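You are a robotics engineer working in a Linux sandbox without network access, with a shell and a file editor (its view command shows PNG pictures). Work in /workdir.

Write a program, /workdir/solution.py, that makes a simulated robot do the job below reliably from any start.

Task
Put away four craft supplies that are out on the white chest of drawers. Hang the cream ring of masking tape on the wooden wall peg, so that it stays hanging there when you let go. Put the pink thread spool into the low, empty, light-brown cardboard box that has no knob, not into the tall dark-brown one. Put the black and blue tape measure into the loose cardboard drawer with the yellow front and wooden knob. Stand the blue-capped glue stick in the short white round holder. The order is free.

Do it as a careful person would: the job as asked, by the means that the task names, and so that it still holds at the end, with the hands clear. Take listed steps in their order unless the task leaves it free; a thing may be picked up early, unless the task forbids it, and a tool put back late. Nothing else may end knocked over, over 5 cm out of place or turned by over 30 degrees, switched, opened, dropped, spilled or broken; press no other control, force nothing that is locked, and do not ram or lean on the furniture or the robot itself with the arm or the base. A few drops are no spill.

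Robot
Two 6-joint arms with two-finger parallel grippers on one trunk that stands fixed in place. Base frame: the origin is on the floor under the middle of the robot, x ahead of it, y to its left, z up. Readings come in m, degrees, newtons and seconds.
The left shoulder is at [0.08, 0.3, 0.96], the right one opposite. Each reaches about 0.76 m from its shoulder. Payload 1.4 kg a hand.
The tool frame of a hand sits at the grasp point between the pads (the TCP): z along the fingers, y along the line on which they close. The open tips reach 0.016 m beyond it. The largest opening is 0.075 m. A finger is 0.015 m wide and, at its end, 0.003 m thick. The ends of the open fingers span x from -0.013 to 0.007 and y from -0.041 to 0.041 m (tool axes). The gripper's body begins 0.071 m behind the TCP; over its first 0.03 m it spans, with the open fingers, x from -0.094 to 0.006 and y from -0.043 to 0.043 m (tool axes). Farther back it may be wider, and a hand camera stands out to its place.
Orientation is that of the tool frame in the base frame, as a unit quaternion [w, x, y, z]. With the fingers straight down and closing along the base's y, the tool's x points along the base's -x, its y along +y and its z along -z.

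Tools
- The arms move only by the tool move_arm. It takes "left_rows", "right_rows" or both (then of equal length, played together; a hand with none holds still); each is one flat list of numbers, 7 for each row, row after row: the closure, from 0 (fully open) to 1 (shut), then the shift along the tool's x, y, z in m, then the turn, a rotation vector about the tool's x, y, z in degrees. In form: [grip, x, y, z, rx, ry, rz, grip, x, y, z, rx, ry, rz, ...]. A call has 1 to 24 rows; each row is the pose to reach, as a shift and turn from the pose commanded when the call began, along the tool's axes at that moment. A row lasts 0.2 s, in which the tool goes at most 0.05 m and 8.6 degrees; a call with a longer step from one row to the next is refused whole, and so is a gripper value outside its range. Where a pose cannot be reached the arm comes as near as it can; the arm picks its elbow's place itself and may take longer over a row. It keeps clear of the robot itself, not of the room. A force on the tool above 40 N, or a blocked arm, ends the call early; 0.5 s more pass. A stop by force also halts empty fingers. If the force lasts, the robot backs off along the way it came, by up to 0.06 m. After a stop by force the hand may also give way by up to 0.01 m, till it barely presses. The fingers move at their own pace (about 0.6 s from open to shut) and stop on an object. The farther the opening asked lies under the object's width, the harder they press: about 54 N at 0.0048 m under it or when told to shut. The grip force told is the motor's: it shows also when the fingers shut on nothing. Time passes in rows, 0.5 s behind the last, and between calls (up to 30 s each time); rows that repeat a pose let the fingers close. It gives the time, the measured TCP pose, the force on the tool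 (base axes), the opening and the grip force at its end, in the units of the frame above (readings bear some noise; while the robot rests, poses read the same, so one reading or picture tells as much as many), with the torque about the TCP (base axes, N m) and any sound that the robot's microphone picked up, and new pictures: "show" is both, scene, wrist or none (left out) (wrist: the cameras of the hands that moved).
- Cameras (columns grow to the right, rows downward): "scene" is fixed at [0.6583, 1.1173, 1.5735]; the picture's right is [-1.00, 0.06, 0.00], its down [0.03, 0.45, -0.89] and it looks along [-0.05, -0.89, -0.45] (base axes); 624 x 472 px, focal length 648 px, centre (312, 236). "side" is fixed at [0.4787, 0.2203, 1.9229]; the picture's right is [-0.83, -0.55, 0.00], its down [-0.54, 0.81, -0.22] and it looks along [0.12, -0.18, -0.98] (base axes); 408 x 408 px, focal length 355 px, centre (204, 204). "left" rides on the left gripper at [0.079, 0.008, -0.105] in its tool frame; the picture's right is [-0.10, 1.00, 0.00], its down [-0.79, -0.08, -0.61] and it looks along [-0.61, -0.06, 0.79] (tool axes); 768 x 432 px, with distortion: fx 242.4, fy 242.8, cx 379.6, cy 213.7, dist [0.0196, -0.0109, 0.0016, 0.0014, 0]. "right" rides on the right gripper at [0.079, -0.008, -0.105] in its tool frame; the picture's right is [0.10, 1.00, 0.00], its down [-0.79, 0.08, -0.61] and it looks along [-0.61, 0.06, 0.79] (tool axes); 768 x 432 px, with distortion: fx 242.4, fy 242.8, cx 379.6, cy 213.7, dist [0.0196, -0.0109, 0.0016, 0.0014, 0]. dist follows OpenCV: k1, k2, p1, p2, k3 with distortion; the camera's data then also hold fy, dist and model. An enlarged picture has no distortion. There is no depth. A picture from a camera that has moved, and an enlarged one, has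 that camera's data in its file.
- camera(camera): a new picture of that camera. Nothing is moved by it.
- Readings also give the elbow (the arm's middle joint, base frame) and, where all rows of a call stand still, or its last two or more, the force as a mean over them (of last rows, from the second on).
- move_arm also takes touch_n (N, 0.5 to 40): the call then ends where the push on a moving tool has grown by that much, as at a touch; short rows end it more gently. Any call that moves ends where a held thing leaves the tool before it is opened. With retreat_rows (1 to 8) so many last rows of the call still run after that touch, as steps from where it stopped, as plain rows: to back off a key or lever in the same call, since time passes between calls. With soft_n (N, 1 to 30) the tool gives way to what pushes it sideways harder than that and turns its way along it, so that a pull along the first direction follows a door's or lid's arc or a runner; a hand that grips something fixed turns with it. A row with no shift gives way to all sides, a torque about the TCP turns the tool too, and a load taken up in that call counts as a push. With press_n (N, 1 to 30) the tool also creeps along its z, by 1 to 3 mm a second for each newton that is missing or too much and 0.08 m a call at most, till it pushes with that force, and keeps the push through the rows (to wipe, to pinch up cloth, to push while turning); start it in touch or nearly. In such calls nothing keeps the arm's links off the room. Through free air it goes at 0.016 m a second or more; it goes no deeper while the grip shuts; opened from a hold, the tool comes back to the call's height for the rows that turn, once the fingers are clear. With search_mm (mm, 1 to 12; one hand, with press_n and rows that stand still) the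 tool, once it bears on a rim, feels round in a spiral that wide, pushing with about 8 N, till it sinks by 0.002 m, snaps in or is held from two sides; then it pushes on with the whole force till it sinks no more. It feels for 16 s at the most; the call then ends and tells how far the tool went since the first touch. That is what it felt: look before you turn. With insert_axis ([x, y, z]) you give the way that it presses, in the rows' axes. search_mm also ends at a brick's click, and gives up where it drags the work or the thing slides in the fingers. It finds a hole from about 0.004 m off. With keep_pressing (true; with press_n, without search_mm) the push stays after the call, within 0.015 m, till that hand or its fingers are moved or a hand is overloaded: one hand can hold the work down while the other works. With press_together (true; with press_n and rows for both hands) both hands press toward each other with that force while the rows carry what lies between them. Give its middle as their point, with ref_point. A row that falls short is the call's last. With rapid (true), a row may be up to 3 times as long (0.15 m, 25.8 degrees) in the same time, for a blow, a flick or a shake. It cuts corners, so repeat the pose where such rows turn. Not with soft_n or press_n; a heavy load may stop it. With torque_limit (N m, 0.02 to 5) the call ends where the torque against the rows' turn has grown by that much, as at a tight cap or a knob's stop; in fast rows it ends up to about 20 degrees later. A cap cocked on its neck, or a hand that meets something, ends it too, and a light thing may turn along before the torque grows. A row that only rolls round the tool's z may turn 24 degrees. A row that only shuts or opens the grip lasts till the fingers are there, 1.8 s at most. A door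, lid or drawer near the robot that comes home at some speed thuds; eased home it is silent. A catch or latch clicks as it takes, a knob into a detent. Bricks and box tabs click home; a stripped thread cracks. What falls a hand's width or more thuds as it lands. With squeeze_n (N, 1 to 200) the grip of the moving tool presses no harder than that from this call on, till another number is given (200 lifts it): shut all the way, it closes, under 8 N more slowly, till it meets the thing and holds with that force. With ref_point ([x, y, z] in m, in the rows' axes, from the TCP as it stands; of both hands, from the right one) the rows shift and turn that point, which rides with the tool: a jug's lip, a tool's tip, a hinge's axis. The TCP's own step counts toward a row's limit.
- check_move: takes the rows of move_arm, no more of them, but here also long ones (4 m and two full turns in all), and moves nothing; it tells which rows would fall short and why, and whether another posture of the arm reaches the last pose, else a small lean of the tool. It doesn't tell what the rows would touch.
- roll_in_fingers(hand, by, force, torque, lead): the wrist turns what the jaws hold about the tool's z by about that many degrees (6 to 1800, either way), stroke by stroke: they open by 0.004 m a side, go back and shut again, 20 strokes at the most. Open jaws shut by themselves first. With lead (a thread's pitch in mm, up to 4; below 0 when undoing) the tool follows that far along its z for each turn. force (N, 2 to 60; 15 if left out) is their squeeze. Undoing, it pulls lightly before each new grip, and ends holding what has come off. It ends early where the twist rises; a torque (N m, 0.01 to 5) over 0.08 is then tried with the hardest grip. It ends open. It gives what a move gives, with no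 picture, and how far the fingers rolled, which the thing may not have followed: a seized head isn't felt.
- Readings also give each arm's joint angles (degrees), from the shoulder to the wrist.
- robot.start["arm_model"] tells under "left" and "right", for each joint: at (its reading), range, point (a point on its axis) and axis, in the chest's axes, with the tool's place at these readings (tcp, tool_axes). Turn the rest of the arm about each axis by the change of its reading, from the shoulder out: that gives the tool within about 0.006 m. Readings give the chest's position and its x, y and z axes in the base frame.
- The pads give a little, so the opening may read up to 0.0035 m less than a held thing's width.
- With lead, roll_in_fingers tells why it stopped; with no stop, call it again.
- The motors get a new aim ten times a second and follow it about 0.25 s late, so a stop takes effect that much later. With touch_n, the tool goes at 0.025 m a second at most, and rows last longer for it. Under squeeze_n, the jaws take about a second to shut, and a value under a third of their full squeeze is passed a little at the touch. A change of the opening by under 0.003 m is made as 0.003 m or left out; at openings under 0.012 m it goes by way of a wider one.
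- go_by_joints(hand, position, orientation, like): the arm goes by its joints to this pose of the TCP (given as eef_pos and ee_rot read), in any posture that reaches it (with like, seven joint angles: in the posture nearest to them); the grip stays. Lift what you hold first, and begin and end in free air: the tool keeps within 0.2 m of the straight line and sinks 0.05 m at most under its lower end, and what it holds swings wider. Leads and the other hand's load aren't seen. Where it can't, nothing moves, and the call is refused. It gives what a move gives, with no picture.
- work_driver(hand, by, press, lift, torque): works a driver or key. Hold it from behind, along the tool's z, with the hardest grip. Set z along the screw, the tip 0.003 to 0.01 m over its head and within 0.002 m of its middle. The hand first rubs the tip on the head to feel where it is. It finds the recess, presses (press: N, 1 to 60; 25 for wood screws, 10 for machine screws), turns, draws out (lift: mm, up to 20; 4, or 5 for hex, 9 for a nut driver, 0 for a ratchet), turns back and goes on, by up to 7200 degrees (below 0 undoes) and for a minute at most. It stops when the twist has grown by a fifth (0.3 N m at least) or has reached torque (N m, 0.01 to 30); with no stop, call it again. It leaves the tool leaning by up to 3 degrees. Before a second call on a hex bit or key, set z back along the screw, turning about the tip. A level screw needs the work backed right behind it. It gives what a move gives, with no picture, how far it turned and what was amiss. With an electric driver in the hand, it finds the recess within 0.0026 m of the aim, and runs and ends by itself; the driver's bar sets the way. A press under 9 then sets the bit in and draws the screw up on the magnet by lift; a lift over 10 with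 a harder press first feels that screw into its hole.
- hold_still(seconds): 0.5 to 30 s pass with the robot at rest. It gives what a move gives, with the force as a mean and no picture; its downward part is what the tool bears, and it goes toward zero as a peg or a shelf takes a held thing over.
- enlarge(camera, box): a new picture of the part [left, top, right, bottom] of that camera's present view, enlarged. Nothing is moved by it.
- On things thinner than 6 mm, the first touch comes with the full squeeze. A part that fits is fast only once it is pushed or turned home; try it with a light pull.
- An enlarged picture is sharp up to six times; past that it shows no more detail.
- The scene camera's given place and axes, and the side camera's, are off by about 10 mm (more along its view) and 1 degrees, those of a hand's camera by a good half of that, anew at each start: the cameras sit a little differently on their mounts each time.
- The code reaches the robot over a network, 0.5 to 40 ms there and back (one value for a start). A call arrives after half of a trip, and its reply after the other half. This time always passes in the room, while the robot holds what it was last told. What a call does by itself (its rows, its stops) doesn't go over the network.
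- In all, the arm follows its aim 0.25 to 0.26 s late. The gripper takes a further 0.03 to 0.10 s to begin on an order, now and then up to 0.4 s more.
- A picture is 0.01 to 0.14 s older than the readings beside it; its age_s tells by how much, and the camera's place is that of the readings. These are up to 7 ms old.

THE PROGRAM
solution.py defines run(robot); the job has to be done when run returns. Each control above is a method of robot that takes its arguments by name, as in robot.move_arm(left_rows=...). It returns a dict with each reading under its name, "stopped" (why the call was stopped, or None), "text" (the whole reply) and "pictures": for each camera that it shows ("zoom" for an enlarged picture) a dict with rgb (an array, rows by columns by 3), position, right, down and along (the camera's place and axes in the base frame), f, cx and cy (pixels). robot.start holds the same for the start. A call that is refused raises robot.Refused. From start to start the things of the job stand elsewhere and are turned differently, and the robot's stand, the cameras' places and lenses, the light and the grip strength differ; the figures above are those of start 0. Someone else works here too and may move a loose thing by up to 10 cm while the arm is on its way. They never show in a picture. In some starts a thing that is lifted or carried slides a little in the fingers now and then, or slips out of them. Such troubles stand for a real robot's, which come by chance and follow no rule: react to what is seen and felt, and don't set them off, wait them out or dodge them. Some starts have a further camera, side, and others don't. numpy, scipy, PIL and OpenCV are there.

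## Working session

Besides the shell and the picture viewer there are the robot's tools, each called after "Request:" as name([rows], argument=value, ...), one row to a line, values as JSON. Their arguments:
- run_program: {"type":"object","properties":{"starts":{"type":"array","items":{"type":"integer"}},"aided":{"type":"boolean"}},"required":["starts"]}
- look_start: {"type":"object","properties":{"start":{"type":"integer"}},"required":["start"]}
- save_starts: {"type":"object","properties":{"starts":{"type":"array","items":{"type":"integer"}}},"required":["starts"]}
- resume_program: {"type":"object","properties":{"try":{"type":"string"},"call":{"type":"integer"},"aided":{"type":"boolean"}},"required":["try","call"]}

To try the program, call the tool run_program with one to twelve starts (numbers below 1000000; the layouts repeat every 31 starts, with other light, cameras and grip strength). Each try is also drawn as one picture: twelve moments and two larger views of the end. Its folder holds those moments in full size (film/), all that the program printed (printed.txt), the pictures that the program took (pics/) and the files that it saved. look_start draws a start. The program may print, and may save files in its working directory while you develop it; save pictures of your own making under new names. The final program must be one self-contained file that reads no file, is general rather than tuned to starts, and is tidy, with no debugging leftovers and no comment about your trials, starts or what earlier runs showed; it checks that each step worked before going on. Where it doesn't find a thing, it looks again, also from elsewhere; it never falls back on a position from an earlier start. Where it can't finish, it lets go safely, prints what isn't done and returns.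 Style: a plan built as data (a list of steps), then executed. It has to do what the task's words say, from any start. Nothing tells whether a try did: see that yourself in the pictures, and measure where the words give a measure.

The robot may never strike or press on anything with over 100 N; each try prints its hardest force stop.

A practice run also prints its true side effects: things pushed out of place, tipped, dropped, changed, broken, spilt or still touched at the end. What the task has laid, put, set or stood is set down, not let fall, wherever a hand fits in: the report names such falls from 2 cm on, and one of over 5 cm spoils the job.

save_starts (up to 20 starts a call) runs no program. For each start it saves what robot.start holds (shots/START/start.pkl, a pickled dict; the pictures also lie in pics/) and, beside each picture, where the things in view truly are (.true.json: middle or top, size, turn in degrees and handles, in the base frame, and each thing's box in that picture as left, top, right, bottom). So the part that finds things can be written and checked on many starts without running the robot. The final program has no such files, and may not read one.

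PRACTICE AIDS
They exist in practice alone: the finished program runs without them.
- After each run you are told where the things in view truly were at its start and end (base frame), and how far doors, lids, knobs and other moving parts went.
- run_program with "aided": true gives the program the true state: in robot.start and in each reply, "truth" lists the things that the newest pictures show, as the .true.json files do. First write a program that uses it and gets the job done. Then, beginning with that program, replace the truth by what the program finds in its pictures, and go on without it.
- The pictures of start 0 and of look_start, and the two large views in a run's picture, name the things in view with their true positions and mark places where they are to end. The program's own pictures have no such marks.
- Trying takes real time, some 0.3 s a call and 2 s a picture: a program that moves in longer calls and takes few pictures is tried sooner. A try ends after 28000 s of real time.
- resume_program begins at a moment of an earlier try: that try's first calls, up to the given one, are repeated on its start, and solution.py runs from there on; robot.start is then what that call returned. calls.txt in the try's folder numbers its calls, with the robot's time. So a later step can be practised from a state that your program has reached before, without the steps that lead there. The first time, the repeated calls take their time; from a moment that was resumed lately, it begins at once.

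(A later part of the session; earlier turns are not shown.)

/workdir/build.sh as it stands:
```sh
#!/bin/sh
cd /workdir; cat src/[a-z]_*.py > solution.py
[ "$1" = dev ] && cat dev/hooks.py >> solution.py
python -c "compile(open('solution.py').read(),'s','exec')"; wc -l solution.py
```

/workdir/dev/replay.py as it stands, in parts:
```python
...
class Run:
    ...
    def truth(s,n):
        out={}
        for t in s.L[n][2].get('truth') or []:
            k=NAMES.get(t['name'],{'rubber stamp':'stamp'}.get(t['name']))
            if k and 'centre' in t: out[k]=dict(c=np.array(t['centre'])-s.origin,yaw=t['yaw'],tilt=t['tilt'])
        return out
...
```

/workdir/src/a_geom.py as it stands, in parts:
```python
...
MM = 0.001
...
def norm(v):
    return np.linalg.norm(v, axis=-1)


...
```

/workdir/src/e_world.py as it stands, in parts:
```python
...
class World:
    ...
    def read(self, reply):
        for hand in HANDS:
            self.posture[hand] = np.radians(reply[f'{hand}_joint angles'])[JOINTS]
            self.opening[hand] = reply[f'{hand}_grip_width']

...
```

View /workdir/view/a.png

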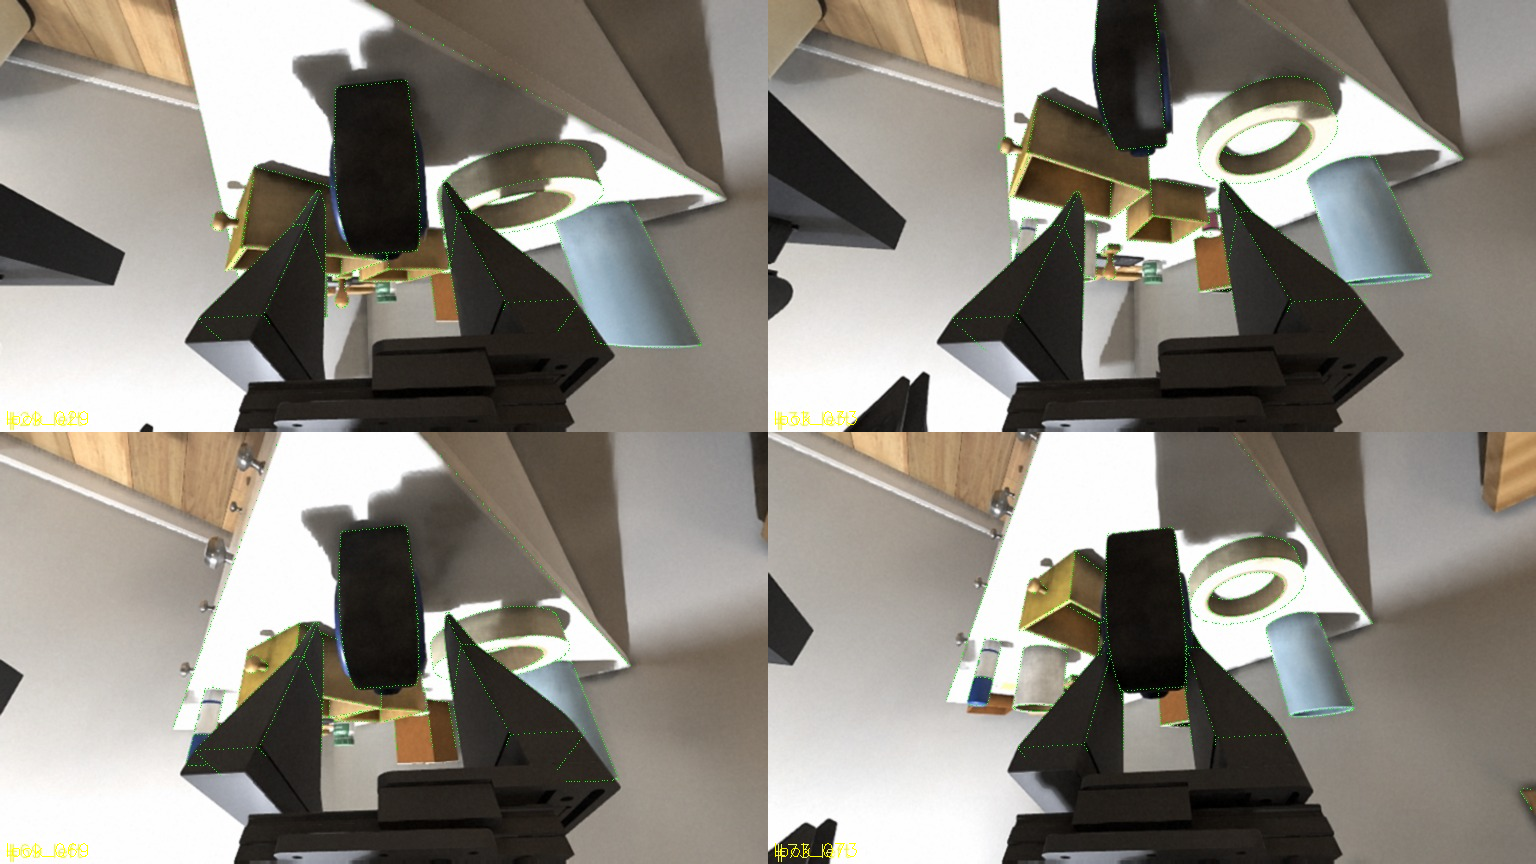

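```bash
cd /workdir; export OMP_NUM_THREADS=1 OPENBLAS_NUM_THREADS=1; cat > dev/t_nudge.py <<'EOF'
exec(open('/workdir/dev/replay.py').read())
for d in sys.argv[1:]:
    R=Run(d); last={}
    for n in R.looks:
        for k,t in R.truth(n).items():
            if k in ('box','drawer','holder'):
                if k in last and norm(t['c']-last[k][1])>0.9*MM: print(d,k,'moved',((t['c']-last[k][1])/MM).round(),'between',last[k][0],n)
                last[k]=(n,t['c'])
EOF
python dev/t_nudge.py 011_start{93,125,96,114,106,110,112,118} 010_start84; sed -n '/PLAN spool/,/PLAN ring/p' runs/011_start93/dev.txt | cut -c1-170 | tail -32
```

```text
011_start93 box moved [-3. -1.  0.] between 110 117
011_start125 drawer moved [ 0. -1.  0.] between 43 50
011_start125 box moved [3. 1. 0.] between 110 117
011_start96 drawer moved [ 24. -30.   0.] between 40 43
011_start96 box moved [-3. -1.  0.] between 137 144
011_start118 box moved [ 0. -1.  0.] between 114 121
010_start84 box moved [-4.  1.  0.] between 107 114
[ 78]    put spool [ 2.9 -0.  12.9] tilt 128 ('right',)
[ 78]   #97 r t204.9 8 rows to [-63.2  -0.3 -45.7] [0.3 0.1 0.1] F [-0.8  0.5 -2.4] w28.7 g21 
[ 78]   #98 r t206.5 5 rows to [-17.4  -0.1 -10.6] [-0.3 -2.3  0.6] F [ 0.5  0.6 -2.8] w28.7 g21 
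[ 78]    off [-0.3  0.7 -0.7] [-0.2  0.3  0.2]
[ 79] LOOK #99 *spo 0.8/0.29(1 -0 -0|1/1) mea 0.3/0.43 rin 0.3/0.50 tum 0.5/0.55 tal 0.3/0.66 box 0.6/0.45
[ 80] REPLAN spool box 4.2 lean 4 [ -6.6  -8.    3.1 957.8]
[ 80] ROUTE right room 30
[ 80]   #100 r t210.4 8 rows to [ -32.5 -103.6   36.4] [24.3  1.4 14.7] F [-6.9 -3.4 -2.1] w28.7 g21 
[ 80] LOOK #101 *spo 0.8/0.30(1 -0 -0|2/2) tum 0.6/0.45 box 0.5/0.53 peg 0.7/0.36
[ 80]   #102 r t212.7 5 rows to [19.1 -1.3 21.2] [ 1.7  1.4 -0.9] F [-8.  -3.9 -1.9] w28.7 g21 
[ 80]   #103 r t214.1 4 rows to [-2.1  2.1  0.4] [-0.5 -0.4 -0.1] F [-7.1 -3.1 -0.9] w28.7 g21 
[ 80]    off [ 1.4 -0.   0.5] [ 0.1  0.  -0.5]
[ 81] LOOK #104 *spo 0.8/0.30(1 -0 0|4/4) tum 0.5/0.49 box 0.6/0.56
[ 81]   #105 r t216.3 5 rows to [ 9.  -0.9 28.6] [-0.2 -0.1 -0.4] F [1.4 1.2 0.6] w28.7 g21 
[ 81]    off [-0.5  0.3  1.1] [-0.1 -0.1 -0.2]
[ 82] LOOK #106 *spo 0.8/0.28(2 -0 -0|5/4) tum 0.3/0.56 box 0.5/0.58
[ 82]   #107 r t218.3 5 rows to [ 7.9  0.9 26.8] [-0.3 -0.1  0. ] F [-5.  -1.5  1.2] w28.7 g21 
[ 82]   #108 r t219.6 4 rows to [ 2.4 -0.2 -1.5] [-0.3  0.2 -0.2] F [ 0.7  0.5 -0.4] w28.7 g21 
[ 82]   #109 r t220.9 4 rows to [-12.2   1.1  -8.1] [-0.4 -0.8  0.6] F [ 3.3  1.6 -1.6] w28.7 g20 
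[ 82]    off [-0.7 -0.1 -4.3] [0.  0.5 0.3]
[ 82] LOOK #110 *spo 0.3/0.09(1 0 1|4/4) box 0.3/0.56 sta 0.4/0.20
[ 82]   #111 r t222.9 5 rows to [7.9 0.4 8.2] [0.2 0.7 0.4] F [-6.3 -2.4 -1.4] w28.7 g21 
[ 82]   #112 r t224.7 6 rows to [13.  -1.7  9.5] [ 0.6  1.2 -0.4] F [0.6 1.4 2.2] w28.7 g20 
[ 82]   #113 r t226.0 4 rows to [ 5.3 -0.8  2.4] [ 0.2  0.5 -0.6] F [ 0.5 -0.3  1.5] w28.7 g21 
[ 82]    off [ 0.5  0.3 -0.5] [ 0.1  0.2 -0. ]
[ 82]    put spool [ 261.6 -354.6   25.4] tilt 4 ()
[ 82]   #114 r t227.3 3 rows to [0. 0. 0.] [0. 0. 0.] F [-2.  -1.4  0.7] w40.7 g0 
[ 82]   #115 r t229.4 8 rows to [-31.3  -1.8 -77.5] [ 0.  -0.1 -0. ] F [ 3.9  1.9 -0.9] w40.7 g0 
[ 82]   #116 r t230.7 4 rows to [-11.5   1.2 -13.2] [-0.3 -1.3  0.9] F [ 1.7  0.4 -1. ] w40.7 g0 
[ 82]    off [-1.2 -0.5  2.6] [-0.  -0.2 -0.1]
[ 83] LOOK #117 spo 0.4/0.39 tum 0.5/0.47 box 0.6/0.35(4 1 -1|1/0) peg 0.4/0.26
[ 88] PLAN ring peg left 2.7 [ 0.  47.  22.3] pitch -33 gap 14 lean 7 [53.4]
```

```bash
cd /workdir; ./build.sh dev
```

```text
1781 solution.py
```

Request:
run_program(starts=[115,107,124,156,127,146,132,155,187,158,177,133], aided=true)

```text
start 115: the program ran to its end; ended at 382 s after 172 calls; force stops 0; side effects: none; picture: runs/012_start115/film.png
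truly, at the start (base frame, m): masking tape middle [0.575, 0.083, 0.852], turned 14.0 degrees; wall peg top [0.792, 0.255, 1.121], turned -90.0 degrees; thread spool middle [0.555, -0.09, 0.86], turned -172.0 degrees; brown cardboard box middle [0.64, -0.215, 0.865], turned -100.0 degrees; tape measure middle [0.423, 0.104, 0.873], turned 2.0 degrees; unfitted cardboard drawer middle [0.446, 0.011, 0.867], turned -179.0 degrees; glue stick middle [0.5, -0.088, 0.888], turned 61.0 degrees; short cardboard holder top [0.48, -0.21, 0.843], turned -90.0 degrees; index card middle [0.45, -0.33, 0.84], turned -88.0 degrees; short cardboard holder middle [0.48, -0.21, 0.887], turned -90.0 degrees; press platen middle [0.51, 0.46, 0.848], slid to 0.0 (shut 0.0, open 0.056); press screw handle middle [0.51, 0.439, 0.998], turned to 0.0 degrees (shut 0.0, open 2520.0); sticky label middle [0.45, -0.46, 0.841], turned -90.0 degrees; label backing card middle [0.45, -0.46, 0.84], turned -90.0 degrees; pencil middle [0.22, 0.368, 0.764], turned -4.0 degrees; pencilled card middle [0.25, 0.455, 0.761], turned -4.0 degrees
truly, at the end (base frame, m): masking tape middle [0.776, 0.256, 1.084], turned 100.0 degrees; wall peg top [0.792, 0.255, 1.121], turned -90.0 degrees; thread spool middle [0.641, -0.219, 0.864], turned 138.0 degrees; brown cardboard box middle [0.634, -0.217, 0.865], turned -102.0 degrees; tape measure middle [0.448, -0.001, 0.877], turned -85.0 degrees; unfitted cardboard drawer middle [0.446, 0.011, 0.867], turned -179.0 degrees; glue stick middle [0.484, -0.206, 0.892], turned 49.0 degrees; short cardboard holder top [0.48, -0.21, 0.843], turned -90.0 degrees; press screw handle middle [0.51, 0.439, 0.998], turned to 0.0 degrees (shut 0.0, open 2520.0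); index card middle [0.45, -0.33, 0.84], turned -88.0 degrees; short cardboard holder middle [0.48, -0.21, 0.887], turned -90.0 degrees; pencil middle [0.22, 0.368, 0.764], turned -4.0 degrees; sticky label middle [0.45, -0.46, 0.841], turned -90.0 degrees; label backing card middle [0.45, -0.46, 0.84], turned -90.0 degrees; pencilled card middle [0.25, 0.455, 0.761], turned -4.0 degrees; press platen middle [0.51, 0.46, 0.848], slid to 0.0 (shut 0.0, open 0.056)
truly, parts that move: press platen slides from 0 (shut) to 56 (open) mm: 0 at the start, 0 to 0 on the way, 0 at the end; press screw handle turns from 0 (shut) to 2520 (open) degrees: 0 at the start, 0 to 0 on the way, 0 at the end; red cardboard drawer slides from 0 (shut) to 82 (open) mm: 0 at the start, 0 to 0 on the way, 0 at the end; brown cardboard drawer slides from 0 (shut) to 82 (open) mm: 0 at the start, 0 to 0 on the way, 0 at the end; top left craft chest drawer slides from 0 (shut) to 373 (open) mm: 0 at the start, 0 to 0 on the way, 0 at the end; second left craft chest drawer slides from 0 (shut) to 373 (open) mm: 0 at the start, 0 to 0 on the way, 0 at the end
Setback: the measure has left the fingers.
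Done: put the tape measure into the drawer.
Done: stand the glue stick in the holder.
Done: put the thread spool into the box.
Done: hang the masking tape on the peg.

start 107: the program ran to its end; ended at 328 s after 158 calls; force stops 0; side effects: none; picture: runs/012_start107/film.png
truly, at the start (base frame, m): masking tape middle [0.58, 0.11, 0.852], turned -90.0 degrees; wall peg top [0.792, 0.255, 1.121], turned -90.0 degrees; thread spool middle [0.52, -0.07, 0.86], turned -90.0 degrees; brown cardboard box middle [0.62, -0.17, 0.865], turned -90.0 degrees; tape measure middle [0.44, 0.129, 0.873], turned 0.0 degrees; unfitted cardboard drawer middle [0.442, 0.02, 0.867], turned -90.0 degrees; glue stick middle [0.42, -0.12, 0.888], turned -90.0 degrees; short cardboard holder top [0.48, -0.21, 0.843], turned -90.0 degrees; index card middle [0.45, -0.33, 0.84], turned -88.0 degrees; short cardboard holder middle [0.48, -0.21, 0.887], turned -90.0 degrees; press platen middle [0.51, 0.46, 0.848], slid to 0.0 (shut 0.0, open 0.056); press screw handle middle [0.51, 0.439, 0.998], turned to 0.0 degrees (shut 0.0, open 2520.0); sticky label middle [0.45, -0.46, 0.841], turned -90.0 degrees; label backing card middle [0.45, -0.46, 0.84], turned -90.0 degrees; pencil middle [0.22, 0.368, 0.764], turned -4.0 degrees; pencilled card middle [0.25, 0.455, 0.761], turned -4.0 degrees
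truly, at the end (base frame, m): masking tape middle [0.793, 0.256, 1.083], turned -78.0 degrees; wall peg top [0.792, 0.255, 1.121], turned -90.0 degrees; thread spool middle [0.633, -0.171, 0.864], turned -128.0 degrees; brown cardboard box middle [0.621, -0.17, 0.865], turned -90.0 degrees; tape measure middle [0.455, 0.019, 0.877], turned 0.0 degrees; unfitted cardboard drawer middle [0.442, 0.02, 0.867], turned -90.0 degrees; glue stick middle [0.485, -0.211, 0.892], turned -81.0 degrees; short cardboard holder top [0.48, -0.21, 0.843], turned -90.0 degrees; press screw handle middle [0.51, 0.439, 0.998], turned to 0.0 degrees (shut 0.0, open 2520.0); index card middle [0.45, -0.33, 0.84], turned -88.0 degrees; short cardboard holder middle [0.48, -0.21, 0.887], turned -90.0 degrees; pencil middle [0.22, 0.368, 0.764], turned -4.0 degrees; sticky label middle [0.45, -0.46, 0.841], turned -90.0 degrees; label backing card middle [0.45, -0.46, 0.84], turned -90.0 degrees; pencilled card middle [0.25, 0.455, 0.761], turned -4.0 degrees; press platen middle [0.51, 0.46, 0.848], slid to 0.0 (shut 0.0, open 0.056)
truly, parts that move: press platen slides from 0 (shut) to 56 (open) mm: 0 at the start, 0 to 0 on the way, 0 at the end; press screw handle turns from 0 (shut) to 2520 (open) degrees: 0 at the start, 0 to 0 on the way, 0 at the end; brown cardboard drawer slides from 0 (shut) to 82 (open) mm: 0 at the start, 0 to 0 on the way, 0 at the end; top left craft chest drawer slides from 0 (shut) to 373 (open) mm: 0 at the start, 0 to 0 on the way, 0 at the end; second left craft chest drawer slides from 0 (shut) to 373 (open) mm: 0 at the start, 0 to 0 on the way, 0 at the end
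Setback: the ring is not where it was.
Done: put the tape measure into the drawer.
Done: stand the glue stick in the holder.
Done: put the thread spool into the box.
Done: hang the masking tape on the peg.

start 124: the program ran to its end; ended at 350 s after 167 calls; force stops 0; side effects: none; picture: runs/012_start124/film.png
truly, at the start (base frame, m): masking tape middle [0.63, 0.16, 0.852], turned -90.0 degrees; wall peg top [0.842, 0.305, 1.121], turned -90.0 degrees; thread spool middle [0.57, -0.02, 0.86], turned -90.0 degrees; brown cardboard box middle [0.67, -0.12, 0.865], turned -90.0 degrees; tape measure middle [0.49, 0.179, 0.873], turned 0.0 degrees; unfitted cardboard drawer middle [0.492, 0.07, 0.867], turned -90.0 degrees; glue stick middle [0.47, -0.07, 0.888], turned -90.0 degrees; short cardboard holder top [0.53, -0.16, 0.843], turned -90.0 degrees; index card middle [0.5, -0.28, 0.84], turned -88.0 degrees; sticky label middle [0.5, -0.41, 0.841], turned -90.0 degrees; label backing card middle [0.5, -0.41, 0.84], turned -90.0 degrees; short cardboard holder middle [0.53, -0.16, 0.887], turned -90.0 degrees; pencil middle [0.27, 0.418, 0.764], turned -4.0 degrees; rubber stamp middle [0.63, -0.27, 0.879], turned -90.0 degrees; cardboard offcut middle [0.499, -0.518, 0.846], turned -88.0 degrees; pencilled card middle [0.3, 0.505, 0.761], turned -4.0 degrees
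truly, at the end (base frame, m): masking tape middle [0.849, 0.306, 1.081], turned -91.0 degrees; wall peg top [0.842, 0.305, 1.121], turned -90.0 degrees; thread spool middle [0.679, -0.118, 0.864], turned -137.0 degrees; brown cardboard box middle [0.668, -0.121, 0.865], turned -90.0 degrees; tape measure middle [0.504, 0.07, 0.877], turned 0.0 degrees; unfitted cardboard drawer middle [0.492, 0.07, 0.867], turned -90.0 degrees; glue stick middle [0.531, -0.16, 0.892], turned -96.0 degrees; short cardboard holder top [0.53, -0.16, 0.843], turned -90.0 degrees; index card middle [0.5, -0.28, 0.84], turned -88.0 degrees; pencil middle [0.27, 0.418, 0.764], turned -4.0 degrees; sticky label middle [0.5, -0.41, 0.841], turned -90.0 degrees; label backing card middle [0.5, -0.41, 0.84], turned -90.0 degrees; short cardboard holder middle [0.53, -0.16, 0.887], turned -90.0 degrees; press screw handle middle [0.56, 0.489, 0.998], turned to 0.0 degrees (shut 0.0, open 2520.0); pencilled card middle [0.3, 0.505, 0.761], turned -4.0 degrees; eraser middle [0.195, 0.515, 0.766], turned -80.0 degrees
truly, parts that move: press screw handle turns from 0 (shut) to 2520 (open) degrees: 0 at the start, 0 to 0 on the way, 0 at the end; red cardboard drawer slides from 0 (shut) to 82 (open) mm: 0 at the start, 0 to 0 on the way, 0 at the end; press platen slides from 0 (shut) to 56 (open) mm: 0 at the start, 0 to 0 on the way, 0 at the end; top left craft chest drawer slides from 0 (shut) to 373 (open) mm: 0 at the start, 0 to 0 on the way, 0 at the end
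Setback: the peg is not where it was.
Setback: the ring is not where it was.
Done: put the tape measure into the drawer.
Done: stand the glue stick in the holder.
Done: put the thread spool into the box.
Done: hang the masking tape on the peg.

start 156: the program ran to its end; ended at 301 s after 149 calls; force stops 0; side effects: none; picture: runs/012_start156/film.png
truly, at the start (base frame, m): masking tape middle [0.53, 0.21, 0.852], turned -90.0 degrees; wall peg top [0.742, 0.355, 1.121], turned -90.0 degrees; thread spool middle [0.582, -0.058, 0.86], turned 112.0 degrees; brown cardboard box middle [0.621, -0.155, 0.865], turned -104.0 degrees; tape measure middle [0.407, 0.227, 0.873], turned -145.0 degrees; unfitted cardboard drawer middle [0.38, 0.108, 0.867], turned 101.0 degrees; glue stick middle [0.446, 0.026, 0.888], turned 78.0 degrees; short cardboard holder top [0.43, -0.11, 0.843], turned -90.0 degrees; sticky label middle [0.4, -0.36, 0.841], turned -90.0 degrees; label backing card middle [0.4, -0.36, 0.84], turned -90.0 degrees; index card middle [0.4, -0.23, 0.84], turned -88.0 degrees; rubber stamp middle [0.53, -0.22, 0.879], turned -90.0 degrees; cardboard offcut middle [0.399, -0.468, 0.846], turned -88.0 degrees; ink pad middle [0.58, -0.34, 0.848], turned -90.0 degrees; cardboard offcut middle [0.441, -0.47, 0.846], turned -93.0 degrees; short cardboard holder middle [0.43, -0.11, 0.887], turned -90.0 degrees
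truly, at the end (base frame, m): masking tape middle [0.746, 0.356, 1.081], turned -90.0 degrees; wall peg top [0.742, 0.355, 1.121], turned -90.0 degrees; thread spool middle [0.635, -0.153, 0.864], turned 134.0 degrees; brown cardboard box middle [0.62, -0.155, 0.865], turned -104.0 degrees; tape measure middle [0.374, 0.106, 0.877], turned -168.0 degrees; unfitted cardboard drawer middle [0.38, 0.108, 0.867], turned 101.0 degrees; glue stick middle [0.437, -0.109, 0.892], turned 79.0 degrees; short cardboard holder top [0.43, -0.11, 0.843], turned -90.0 degrees; sticky label middle [0.4, -0.36, 0.841], turned -90.0 degrees; label backing card middle [0.4, -0.36, 0.84], turned -90.0 degrees; index card middle [0.4, -0.23, 0.84], turned -88.0 degrees; cardboard offcut middle [0.399, -0.468, 0.846], turned -88.0 degrees; press screw handle middle [0.46, 0.539, 0.998], turned to 0.0 degrees (shut 0.0, open 2520.0); short cardboard holder middle [0.43, -0.11, 0.887], turned -90.0 degrees; cardboard offcut middle [0.441, -0.47, 0.846], turned -93.0 degrees; cardboard offcut middle [0.398, -0.51, 0.846], turned -94.0 degrees
truly, parts that move: press screw handle turns from 0 (shut) to 2520 (open) degrees: 0 at the start, 0 to 0 on the way, 0 at the end; press platen slides from 0 (shut) to 56 (open) mm: 0 at the start, 0 to 0 on the way, 0 at the end; top left craft chest drawer slides from 0 (shut) to 373 (open) mm: 0 at the start, 0 to 0 on the way, 0 at the end
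Done: put the tape measure into the drawer.
Done: stand the glue stick in the holder.
Done: put the thread spool into the box.
Done: hang the masking tape on the peg.

start 127: the program ran to its end; ended at 310 s after 144 calls; force stops 0; side effects: none; picture: runs/012_start127/film.png
truly, at the start (base frame, m): masking tape middle [0.58, 0.11, 0.852], turned -90.0 degrees; wall peg top [0.792, 0.255, 1.121], turned -90.0 degrees; thread spool middle [0.663, -0.061, 0.86], turned -121.0 degrees; brown cardboard box middle [0.571, -0.054, 0.865], turned 94.0 degrees; tape measure middle [0.453, 0.127, 0.873], turned -59.0 degrees; unfitted cardboard drawer middle [0.431, 0.02, 0.867], turned -99.0 degrees; glue stick middle [0.399, -0.212, 0.888], turned -74.0 degrees; short cardboard holder top [0.48, -0.21, 0.843], turned -90.0 degrees; index card middle [0.45, -0.33, 0.84], turned -88.0 degrees; short cardboard holder middle [0.48, -0.21, 0.887], turned -90.0 degrees; press platen middle [0.51, 0.46, 0.848], slid to 0.0 (shut 0.0, open 0.056); press screw handle middle [0.51, 0.439, 0.998], turned to 0.0 degrees (shut 0.0, open 2520.0); sticky label middle [0.45, -0.46, 0.841], turned -90.0 degrees; label backing card middle [0.45, -0.46, 0.84], turned -90.0 degrees; pencil middle [0.22, 0.368, 0.764], turned -4.0 degrees; pencilled card middle [0.25, 0.455, 0.761], turned -4.0 degrees
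truly, at the end (base frame, m): masking tape middle [0.802, 0.255, 1.081], turned -90.0 degrees; wall peg top [0.792, 0.255, 1.121], turned -90.0 degrees; thread spool middle [0.582, -0.052, 0.864], turned -143.0 degrees; brown cardboard box middle [0.571, -0.054, 0.865], turned 94.0 degrees; tape measure middle [0.442, 0.016, 0.877], turned -15.0 degrees; unfitted cardboard drawer middle [0.431, 0.02, 0.867], turned -99.0 degrees; glue stick middle [0.483, -0.207, 0.892], turned -76.0 degrees; short cardboard holder top [0.48, -0.21, 0.843], turned -90.0 degrees; press screw handle middle [0.51, 0.439, 0.998], turned to 0.0 degrees (shut 0.0, open 2520.0); index card middle [0.45, -0.33, 0.84], turned -88.0 degrees; short cardboard holder middle [0.48, -0.21, 0.887], turned -90.0 degrees; sticky label middle [0.45, -0.46, 0.841], turned -90.0 degrees; label backing card middle [0.45, -0.46, 0.84], turned -90.0 degrees; pencilled card middle [0.25, 0.455, 0.761], turned -4.0 degrees; press platen middle [0.51, 0.46, 0.848], slid to 0.0 (shut 0.0, open 0.056); rubber stamp middle [0.58, -0.32, 0.879], turned -90.0 degrees
truly, parts that move: press platen slides from 0 (shut) to 56 (open) mm: 0 at the start, 0 to 0 on the way, 0 at the end; press screw handle turns from 0 (shut) to 2520 (open) degrees: 0 at the start, 0 to 0 on the way, 0 at the end; red cardboard drawer slides from 0 (shut) to 82 (open) mm: 0 at the start, 0 to 0 on the way, 0 at the end; brown cardboard drawer slides from 0 (shut) to 82 (open) mm: 0 at the start, 0 to 0 on the way, 0 at the end; top left craft chest drawer slides from 0 (shut) to 373 (open) mm: 0 at the start, 0 to 0 on the way, 0 at the end; second left craft chest drawer slides from 0 (shut) to 373 (open) mm: 0 at the start, 0 to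 0 on the way, 0 at the end
Setback: the peg is not where it was.
Done: put the tape measure into the drawer.
Done: stand the glue stick in the holder.
Done: put the thread spool into the box.
Done: hang the masking tape on the peg.

start 146: the program ran to its end; ended at 331 s after 157 calls; force stops 0; side effects: none; picture: runs/012_start146/film.png
truly, at the start (base frame, m): masking tape middle [0.575, 0.083, 0.852], turned 14.0 degrees; wall peg top [0.792, 0.255, 1.121], turned -90.0 degrees; thread spool middle [0.555, -0.09, 0.86], turned -172.0 degrees; brown cardboard box middle [0.64, -0.215, 0.865], turned -100.0 degrees; tape measure middle [0.423, 0.104, 0.873], turned 2.0 degrees; unfitted cardboard drawer middle [0.446, 0.011, 0.867], turned -179.0 degrees; glue stick middle [0.5, -0.088, 0.888], turned 61.0 degrees; short cardboard holder top [0.48, -0.21, 0.843], turned -90.0 degrees; index card middle [0.45, -0.33, 0.84], turned -88.0 degrees; short cardboard holder middle [0.48, -0.21, 0.887], turned -90.0 degrees; press platen middle [0.51, 0.46, 0.848], slid to 0.0 (shut 0.0, open 0.056); press screw handle middle [0.51, 0.439, 0.998], turned to 0.0 degrees (shut 0.0, open 2520.0); sticky label middle [0.45, -0.46, 0.841], turned -90.0 degrees; label backing card middle [0.45, -0.46, 0.84], turned -90.0 degrees; pencil middle [0.22, 0.368, 0.764], turned -4.0 degrees; pencilled card middle [0.25, 0.455, 0.761], turned -4.0 degrees
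truly, at the end (base frame, m): masking tape middle [0.798, 0.254, 1.081], turned 15.0 degrees; wall peg top [0.792, 0.255, 1.121], turned -90.0 degrees; thread spool middle [0.657, -0.204, 0.864], turned -150.0 degrees; brown cardboard box middle [0.64, -0.215, 0.865], turned -100.0 degrees; tape measure middle [0.449, -0.001, 0.877], turned -83.0 degrees; unfitted cardboard drawer middle [0.446, 0.011, 0.867], turned -179.0 degrees; glue stick middle [0.484, -0.206, 0.892], turned 60.0 degrees; short cardboard holder top [0.48, -0.21, 0.843], turned -90.0 degrees; press screw handle middle [0.51, 0.439, 0.998], turned to 0.0 degrees (shut 0.0, open 2520.0); index card middle [0.45, -0.33, 0.84], turned -88.0 degrees; short cardboard holder middle [0.48, -0.21, 0.887], turned -90.0 degrees; pencil middle [0.22, 0.368, 0.764], turned -4.0 degrees; sticky label middle [0.45, -0.46, 0.841], turned -90.0 degrees; label backing card middle [0.45, -0.46, 0.84], turned -90.0 degrees; pencilled card middle [0.25, 0.455, 0.761], turned -4.0 degrees; press platen middle [0.51, 0.46, 0.848], slid to 0.0 (shut 0.0, open 0.056)
truly, parts that move: press platen slides from 0 (shut) to 56 (open) mm: 0 at the start, 0 to 0 on the way, 0 at the end; press screw handle turns from 0 (shut) to 2520 (open) degrees: 0 at the start, 0 to 0 on the way, 0 at the end; brown cardboard drawer slides from 0 (shut) to 82 (open) mm: 0 at the start, 0 to 0 on the way, 0 at the end; top left craft chest drawer slides from 0 (shut) to 373 (open) mm: 0 at the start, 0 to 0 on the way, 0 at the end; second left craft chest drawer slides from 0 (shut) to 373 (open) mm: 0 at the start, 0 to 0 on the way, 0 at the end
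Done: put the tape measure into the drawer.
Done: stand the glue stick in the holder.
Done: put the thread spool into the box.
Done: hang the masking tape on the peg.

start 132: the program ran to its end; ended at 299 s after 145 calls; force stops 0; side effects: none; picture: runs/012_start132/film.png
truly, at the start (base frame, m): masking tape middle [0.53, 0.16, 0.852], turned -90.0 degrees; wall peg top [0.742, 0.305, 1.121], turned -90.0 degrees; thread spool middle [0.47, -0.02, 0.86], turned -90.0 degrees; brown cardboard box middle [0.57, -0.12, 0.865], turned -90.0 degrees; tape measure middle [0.39, 0.179, 0.873], turned 0.0 degrees; unfitted cardboard drawer middle [0.392, 0.07, 0.867], turned -90.0 degrees; glue stick middle [0.37, -0.07, 0.888], turned -90.0 degrees; short cardboard holder top [0.43, -0.16, 0.843], turned -90.0 degrees; index card middle [0.4, -0.28, 0.84], turned -88.0 degrees; sticky label middle [0.4, -0.41, 0.841], turned -90.0 degrees; label backing card middle [0.4, -0.41, 0.84], turned -90.0 degrees; rubber stamp middle [0.53, -0.27, 0.879], turned -90.0 degrees; short cardboard holder middle [0.43, -0.16, 0.887], turned -90.0 degrees; ink pad middle [0.58, -0.39, 0.848], turned -90.0 degrees; press platen middle [0.46, 0.51, 0.848], slid to 0.0 (shut 0.0, open 0.056); press screw handle middle [0.46, 0.489, 0.998], turned to 0.0 degrees (shut 0.0, open 2520.0)
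truly, at the end (base frame, m): masking tape middle [0.747, 0.304, 1.081], turned -88.0 degrees; wall peg top [0.742, 0.305, 1.121], turned -90.0 degrees; thread spool middle [0.575, -0.117, 0.864], turned -90.0 degrees; brown cardboard box middle [0.57, -0.12, 0.865], turned -90.0 degrees; tape measure middle [0.402, 0.069, 0.877], turned 0.0 degrees; unfitted cardboard drawer middle [0.392, 0.07, 0.867], turned -90.0 degrees; glue stick middle [0.435, -0.157, 0.892], turned -92.0 degrees; short cardboard holder top [0.43, -0.16, 0.843], turned -90.0 degrees; index card middle [0.4, -0.28, 0.84], turned -88.0 degrees; press screw handle middle [0.46, 0.489, 0.998], turned to 0.0 degrees (shut 0.0, open 2520.0); short cardboard holder middle [0.43, -0.16, 0.887], turned -90.0 degrees; sticky label middle [0.4, -0.41, 0.841], turned -90.0 degrees; label backing card middle [0.4, -0.41, 0.84], turned -90.0 degrees; rubber stamp middle [0.53, -0.27, 0.879], turned -90.0 degrees; cardboard offcut middle [0.399, -0.518, 0.846], turned -88.0 degrees; pencil middle [0.17, 0.418, 0.764], turned -4.0 degrees
truly, parts that move: press platen slides from 0 (shut) to 56 (open) mm: 0 at the start, 0 to 0 on the way, 0 at the end; press screw handle turns from 0 (shut) to 2520 (open) degrees: 0 at the start, 0 to 0 on the way, 0 at the end; top right craft chest drawer slides from 0 (shut) to 373 (open) mm: 0 at the start, 0 to 0 on the way, 0 at the end; top left craft chest drawer slides from 0 (shut) to 373 (open) mm: 0 at the start, 0 to 0 on the way, 0 at the end; second left craft chest drawer slides from 0 (shut) to 373 (open) mm: 0 at the start, 0 to 0 on the way, 0 at the end
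Done: put the tape measure into the drawer.
Done: stand the glue stick in the holder.
Done: put the thread spool into the box.
Done: hang the masking tape on the peg.

start 155: the program ran to its end; ended at 342 s after 165 calls; force stops 0; side effects: none; picture: runs/012_start155/film.png
truly, at the start (base frame, m): masking tape middle [0.63, 0.16, 0.852], turned -90.0 degrees; wall peg top [0.842, 0.305, 1.121], turned -90.0 degrees; thread spool middle [0.57, -0.02, 0.86], turned -90.0 degrees; brown cardboard box middle [0.67, -0.12, 0.865], turned -90.0 degrees; tape measure middle [0.49, 0.179, 0.873], turned 0.0 degrees; unfitted cardboard drawer middle [0.492, 0.07, 0.867], turned -90.0 degrees; glue stick middle [0.47, -0.07, 0.888], turned -90.0 degrees; short cardboard holder top [0.53, -0.16, 0.843], turned -90.0 degrees; index card middle [0.5, -0.28, 0.84], turned -88.0 degrees; sticky label middle [0.5, -0.41, 0.841], turned -90.0 degrees; label backing card middle [0.5, -0.41, 0.84], turned -90.0 degrees; short cardboard holder middle [0.53, -0.16, 0.887], turned -90.0 degrees; pencil middle [0.27, 0.418, 0.764], turned -4.0 degrees; rubber stamp middle [0.63, -0.27, 0.879], turned -90.0 degrees; pencilled card middle [0.3, 0.505, 0.761], turned -4.0 degrees; press platen middle [0.56, 0.51, 0.848], slid to 0.0 (shut 0.0, open 0.056)
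truly, at the end (base frame, m): masking tape middle [0.827, 0.304, 1.083], turned -86.0 degrees; wall peg top [0.842, 0.305, 1.121], turned -90.0 degrees; thread spool middle [0.672, -0.115, 0.864], turned -126.0 degrees; brown cardboard box middle [0.664, -0.119, 0.865], turned -93.0 degrees; tape measure middle [0.507, 0.07, 0.877], turned 0.0 degrees; unfitted cardboard drawer middle [0.492, 0.07, 0.867], turned -90.0 degrees; glue stick middle [0.534, -0.159, 0.892], turned -67.0 degrees; short cardboard holder top [0.53, -0.16, 0.843], turned -90.0 degrees; index card middle [0.5, -0.28, 0.84], turned -88.0 degrees; pencil middle [0.27, 0.418, 0.764], turned -4.0 degrees; sticky label middle [0.5, -0.41, 0.841], turned -90.0 degrees; label backing card middle [0.5, -0.41, 0.84], turned -90.0 degrees; short cardboard holder middle [0.53, -0.16, 0.887], turned -90.0 degrees; press screw handle middle [0.56, 0.489, 0.998], turned to 0.0 degrees (shut 0.0, open 2520.0); pencilled card middle [0.3, 0.505, 0.761], turned -4.0 degrees; rubber stamp middle [0.63, -0.27, 0.879], turned -90.0 degrees
truly, parts that move: press platen slides from 0 (shut) to 56 (open) mm: 0 at the start, 0 to 0 on the way, 0 at the end; press screw handle turns from 0 (shut) to 2520 (open) degrees: 0 at the start, 0 to 0 on the way, 0 at the end; red cardboard drawer slides from 0 (shut) to 82 (open) mm: 0 at the start, 0 to 0 on the way, 0 at the end; top left craft chest drawer slides from 0 (shut) to 373 (open) mm: 0 at the start, 0 to 0 on the way, 0 at the end; second left craft chest drawer slides from 0 (shut) to 373 (open) mm: 0 at the start, 0 to 0 on the way, 0 at the end
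Setback: the peg is not where it was.
Setback: the ring is not where it was.
Done: put the tape measure into the drawer.
Done: stand the glue stick in the holder.
Done: put the thread spool into the box.
Done: hang the masking tape on the peg.

start 187: the program ran to its end; ended at 343 s after 166 calls; force stops 0; side effects: none; picture: runs/012_start187/film.png
truly, at the start (base frame, m): masking tape middle [0.53, 0.21, 0.852], turned -90.0 degrees; wall peg top [0.742, 0.355, 1.121], turned -90.0 degrees; thread spool middle [0.582, -0.058, 0.86], turned 112.0 degrees; brown cardboard box middle [0.621, -0.155, 0.865], turned -104.0 degrees; tape measure middle [0.407, 0.227, 0.873], turned -145.0 degrees; unfitted cardboard drawer middle [0.38, 0.108, 0.867], turned 101.0 degrees; glue stick middle [0.446, 0.026, 0.888], turned 78.0 degrees; short cardboard holder top [0.43, -0.11, 0.843], turned -90.0 degrees; sticky label middle [0.4, -0.36, 0.841], turned -90.0 degrees; label backing card middle [0.4, -0.36, 0.84], turned -90.0 degrees; index card middle [0.4, -0.23, 0.84], turned -88.0 degrees; rubber stamp middle [0.53, -0.22, 0.879], turned -90.0 degrees; cardboard offcut middle [0.399, -0.468, 0.846], turned -88.0 degrees; ink pad middle [0.58, -0.34, 0.848], turned -90.0 degrees; cardboard offcut middle [0.441, -0.47, 0.846], turned -93.0 degrees; short cardboard holder middle [0.43, -0.11, 0.887], turned -90.0 degrees
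truly, at the end (base frame, m): masking tape middle [0.735, 0.354, 1.083], turned -87.0 degrees; wall peg top [0.742, 0.355, 1.121], turned -90.0 degrees; thread spool middle [0.625, -0.171, 0.864], turned 150.0 degrees; brown cardboard box middle [0.621, -0.155, 0.865], turned -104.0 degrees; tape measure middle [0.376, 0.107, 0.877], turned -168.0 degrees; unfitted cardboard drawer middle [0.38, 0.107, 0.867], turned 101.0 degrees; glue stick middle [0.432, -0.107, 0.892], turned 78.0 degrees; short cardboard holder top [0.43, -0.11, 0.843], turned -90.0 degrees; sticky label middle [0.4, -0.36, 0.841], turned -90.0 degrees; label backing card middle [0.4, -0.36, 0.84], turned -90.0 degrees; index card middle [0.4, -0.23, 0.84], turned -88.0 degrees; cardboard offcut middle [0.399, -0.468, 0.846], turned -88.0 degrees; press screw handle middle [0.46, 0.539, 0.998], turned to 0.0 degrees (shut 0.0, open 2520.0); short cardboard holder middle [0.43, -0.11, 0.887], turned -90.0 degrees; cardboard offcut middle [0.441, -0.47, 0.846], turned -93.0 degrees; cardboard offcut middle [0.398, -0.51, 0.846], turned -94.0 degrees
truly, parts that move: press screw handle turns from 0 (shut) to 2520 (open) degrees: 0 at the start, 0 to 0 on the way, 0 at the end; press platen slides from 0 (shut) to 56 (open) mm: 0 at the start, 0 to 0 on the way, 0 at the end; top left craft chest drawer slides from 0 (shut) to 373 (open) mm: 0 at the start, 0 to 0 on the way, 0 at the end
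Setback: the spool is not where it was.
Setback: the spool is not where it was.
Done: put the tape measure into the drawer.
Done: stand the glue stick in the holder.
Done: put the thread spool into the box.
Done: hang the masking tape on the peg.

start 158: the program ran to its end; ended at 325 s after 154 calls; force stops 0; side effects: none; picture: runs/012_start158/film.png
truly, at the start (base frame, m): masking tape middle [0.58, 0.11, 0.852], turned -90.0 degrees; wall peg top [0.792, 0.255, 1.121], turned -90.0 degrees; thread spool middle [0.663, -0.061, 0.86], turned -121.0 degrees; brown cardboard box middle [0.571, -0.054, 0.865], turned 94.0 degrees; tape measure middle [0.453, 0.127, 0.873], turned -59.0 degrees; unfitted cardboard drawer middle [0.431, 0.02, 0.867], turned -99.0 degrees; glue stick middle [0.399, -0.212, 0.888], turned -74.0 degrees; short cardboard holder top [0.48, -0.21, 0.843], turned -90.0 degrees; index card middle [0.45, -0.33, 0.84], turned -88.0 degrees; short cardboard holder middle [0.48, -0.21, 0.887], turned -90.0 degrees; press platen middle [0.51, 0.46, 0.848], slid to 0.0 (shut 0.0, open 0.056); press screw handle middle [0.51, 0.439, 0.998], turned to 0.0 degrees (shut 0.0, open 2520.0); sticky label middle [0.45, -0.46, 0.841], turned -90.0 degrees; label backing card middle [0.45, -0.46, 0.84], turned -90.0 degrees; pencil middle [0.22, 0.368, 0.764], turned -4.0 degrees; pencilled card middle [0.25, 0.455, 0.761], turned -4.0 degrees
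truly, at the end (base frame, m): masking tape middle [0.796, 0.254, 1.081], turned -90.0 degrees; wall peg top [0.792, 0.255, 1.121], turned -90.0 degrees; thread spool middle [0.583, -0.054, 0.864], turned -143.0 degrees; brown cardboard box middle [0.571, -0.054, 0.865], turned 94.0 degrees; tape measure middle [0.442, 0.015, 0.877], turned -14.0 degrees; unfitted cardboard drawer middle [0.431, 0.02, 0.867], turned -99.0 degrees; glue stick middle [0.483, -0.209, 0.892], turned -70.0 degrees; short cardboard holder top [0.48, -0.21, 0.843], turned -90.0 degrees; press screw handle middle [0.51, 0.439, 0.998], turned to 0.0 degrees (shut 0.0, open 2520.0); index card middle [0.45, -0.33, 0.84], turned -88.0 degrees; short cardboard holder middle [0.48, -0.21, 0.887], turned -90.0 degrees; pencil middle [0.22, 0.368, 0.764], turned -4.0 degrees; sticky label middle [0.45, -0.46, 0.841], turned -90.0 degrees; label backing card middle [0.45, -0.46, 0.84], turned -90.0 degrees; pencilled card middle [0.25, 0.455, 0.761], turned -4.0 degrees; rubber stamp middle [0.58, -0.32, 0.879], turned -90.0 degrees
truly, parts that move: press platen slides from 0 (shut) to 56 (open) mm: 0 at the start, 0 to 0 on the way, 0 at the end; press screw handle turns from 0 (shut) to 2520 (open) degrees: 0 at the start, 0 to 0 on the way, 0 at the end; red cardboard drawer slides from 0 (shut) to 82 (open) mm: 0 at the start, 0 to 0 on the way, 0 at the end; brown cardboard drawer slides from 0 (shut) to 82 (open) mm: 0 at the start, 0 to 0 on the way, 0 at the end; top left craft chest drawer slides from 0 (shut) to 373 (open) mm: 0 at the start, 0 to 0 on the way, 0 at the end; second left craft chest drawer slides from 0 (shut) to 373 (open) mm: 0 at the start, 0 to 0 on the way, 0 at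 the end
Done: put the tape measure into the drawer.
Done: stand the glue stick in the holder.
Done: put the thread spool into the box.
Done: hang the masking tape on the peg.

start 177: the program ran to its end; ended at 320 s after 151 calls; force stops 0; side effects: none; picture: runs/012_start177/film.png
truly, at the start (base frame, m): masking tape middle [0.575, 0.083, 0.852], turned 14.0 degrees; wall peg top [0.792, 0.255, 1.121], turned -90.0 degrees; thread spool middle [0.555, -0.09, 0.86], turned -172.0 degrees; brown cardboard box middle [0.64, -0.215, 0.865], turned -100.0 degrees; tape measure middle [0.423, 0.104, 0.873], turned 2.0 degrees; unfitted cardboard drawer middle [0.446, 0.011, 0.867], turned -179.0 degrees; glue stick middle [0.5, -0.088, 0.888], turned 61.0 degrees; short cardboard holder top [0.48, -0.21, 0.843], turned -90.0 degrees; index card middle [0.45, -0.33, 0.84], turned -88.0 degrees; short cardboard holder middle [0.48, -0.21, 0.887], turned -90.0 degrees; press platen middle [0.51, 0.46, 0.848], slid to 0.0 (shut 0.0, open 0.056); press screw handle middle [0.51, 0.439, 0.998], turned to 0.0 degrees (shut 0.0, open 2520.0); sticky label middle [0.45, -0.46, 0.841], turned -90.0 degrees; label backing card middle [0.45, -0.46, 0.84], turned -90.0 degrees; pencil middle [0.22, 0.368, 0.764], turned -4.0 degrees; pencilled card middle [0.25, 0.455, 0.761], turned -4.0 degrees
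truly, at the end (base frame, m): masking tape middle [0.799, 0.255, 1.081], turned -4.0 degrees; wall peg top [0.792, 0.255, 1.121], turned -90.0 degrees; thread spool middle [0.646, -0.218, 0.864], turned 160.0 degrees; brown cardboard box middle [0.64, -0.215, 0.865], turned -100.0 degrees; tape measure middle [0.448, -0.001, 0.877], turned -82.0 degrees; unfitted cardboard drawer middle [0.446, 0.011, 0.867], turned -179.0 degrees; glue stick middle [0.481, -0.208, 0.892], turned 61.0 degrees; short cardboard holder top [0.48, -0.21, 0.843], turned -90.0 degrees; press screw handle middle [0.51, 0.439, 0.998], turned to 0.0 degrees (shut 0.0, open 2520.0); index card middle [0.45, -0.33, 0.84], turned -88.0 degrees; short cardboard holder middle [0.48, -0.21, 0.887], turned -90.0 degrees; pencil middle [0.22, 0.368, 0.764], turned -4.0 degrees; sticky label middle [0.45, -0.46, 0.841], turned -90.0 degrees; label backing card middle [0.45, -0.46, 0.84], turned -90.0 degrees; pencilled card middle [0.25, 0.455, 0.761], turned -4.0 degrees; press platen middle [0.51, 0.46, 0.848], slid to 0.0 (shut 0.0, open 0.056)
truly, parts that move: press platen slides from 0 (shut) to 56 (open) mm: 0 at the start, 0 to 0 on the way, 0 at the end; press screw handle turns from 0 (shut) to 2520 (open) degrees: 0 at the start, 0 to 0 on the way, 0 at the end; red cardboard drawer slides from 0 (shut) to 82 (open) mm: 0 at the start, 0 to 0 on the way, 0 at the end; brown cardboard drawer slides from 0 (shut) to 82 (open) mm: 0 at the start, 0 to 0 on the way, 0 at the end; top left craft chest drawer slides from 0 (shut) to 373 (open) mm: 0 at the start, 0 to 0 on the way, 0 at the end; second left craft chest drawer slides from 0 (shut) to 373 (open) mm: 0 at the start, 0 to 0 on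 the way, 0 at the end
Done: put the tape measure into the drawer.
Done: stand the glue stick in the holder.
Done: put the thread spool into the box.
Done: hang the masking tape on the peg.

start 133: the program ran to its end; ended at 331 s after 162 calls; force stops 0; side effects: none; picture: runs/012_start133/film.png
truly, at the start (base frame, m): masking tape middle [0.58, 0.11, 0.852], turned -90.0 degrees; wall peg top [0.792, 0.255, 1.121], turned -90.0 degrees; thread spool middle [0.52, -0.07, 0.86], turned -90.0 degrees; brown cardboard box middle [0.62, -0.17, 0.865], turned -90.0 degrees; tape measure middle [0.44, 0.129, 0.873], turned 0.0 degrees; unfitted cardboard drawer middle [0.442, 0.02, 0.867], turned -90.0 degrees; glue stick middle [0.42, -0.12, 0.888], turned -90.0 degrees; short cardboard holder top [0.48, -0.21, 0.843], turned -90.0 degrees; index card middle [0.45, -0.33, 0.84], turned -88.0 degrees; short cardboard holder middle [0.48, -0.21, 0.887], turned -90.0 degrees; press platen middle [0.51, 0.46, 0.848], slid to 0.0 (shut 0.0, open 0.056); press screw handle middle [0.51, 0.439, 0.998], turned to 0.0 degrees (shut 0.0, open 2520.0); sticky label middle [0.45, -0.46, 0.841], turned -90.0 degrees; label backing card middle [0.45, -0.46, 0.84], turned -90.0 degrees; pencil middle [0.22, 0.368, 0.764], turned -4.0 degrees; pencilled card middle [0.25, 0.455, 0.761], turned -4.0 degrees
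truly, at the end (base frame, m): masking tape middle [0.793, 0.256, 1.082], turned -84.0 degrees; wall peg top [0.792, 0.255, 1.121], turned -90.0 degrees; thread spool middle [0.635, -0.185, 0.864], turned -140.0 degrees; brown cardboard box middle [0.62, -0.17, 0.865], turned -90.0 degrees; tape measure middle [0.454, 0.02, 0.877], turned -1.0 degrees; unfitted cardboard drawer middle [0.442, 0.02, 0.867], turned -90.0 degrees; glue stick middle [0.479, -0.208, 0.892], turned -87.0 degrees; short cardboard holder top [0.48, -0.21, 0.843], turned -90.0 degrees; press screw handle middle [0.51, 0.439, 0.998], turned to 0.0 degrees (shut 0.0, open 2520.0); index card middle [0.45, -0.33, 0.84], turned -88.0 degrees; short cardboard holder middle [0.48, -0.21, 0.887], turned -90.0 degrees; pencil middle [0.22, 0.368, 0.764], turned -4.0 degrees; sticky label middle [0.45, -0.46, 0.841], turned -90.0 degrees; label backing card middle [0.45, -0.46, 0.84], turned -90.0 degrees; pencilled card middle [0.25, 0.455, 0.761], turned -4.0 degrees; press platen middle [0.51, 0.46, 0.848], slid to 0.0 (shut 0.0, open 0.056)
truly, parts that move: press platen slides from 0 (shut) to 56 (open) mm: 0 at the start, 0 to 0 on the way, 0 at the end; press screw handle turns from 0 (shut) to 2520 (open) degrees: 0 at the start, 0 to 0 on the way, 0 at the end; red cardboard drawer slides from 0 (shut) to 82 (open) mm: 0 at the start, 0 to 0 on the way, 0 at the end; brown cardboard drawer slides from 0 (shut) to 82 (open) mm: 0 at the start, 0 to 0 on the way, 0 at the end; top left craft chest drawer slides from 0 (shut) to 373 (open) mm: 0 at the start, 0 to 0 on the way, 0 at the end
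Setback: the peg is not where it was.
Done: put the tape measure into the drawer.
Done: stand the glue stick in the holder.
Done: put the thread spool into the box.
Done: hang the masking tape on the peg.
```

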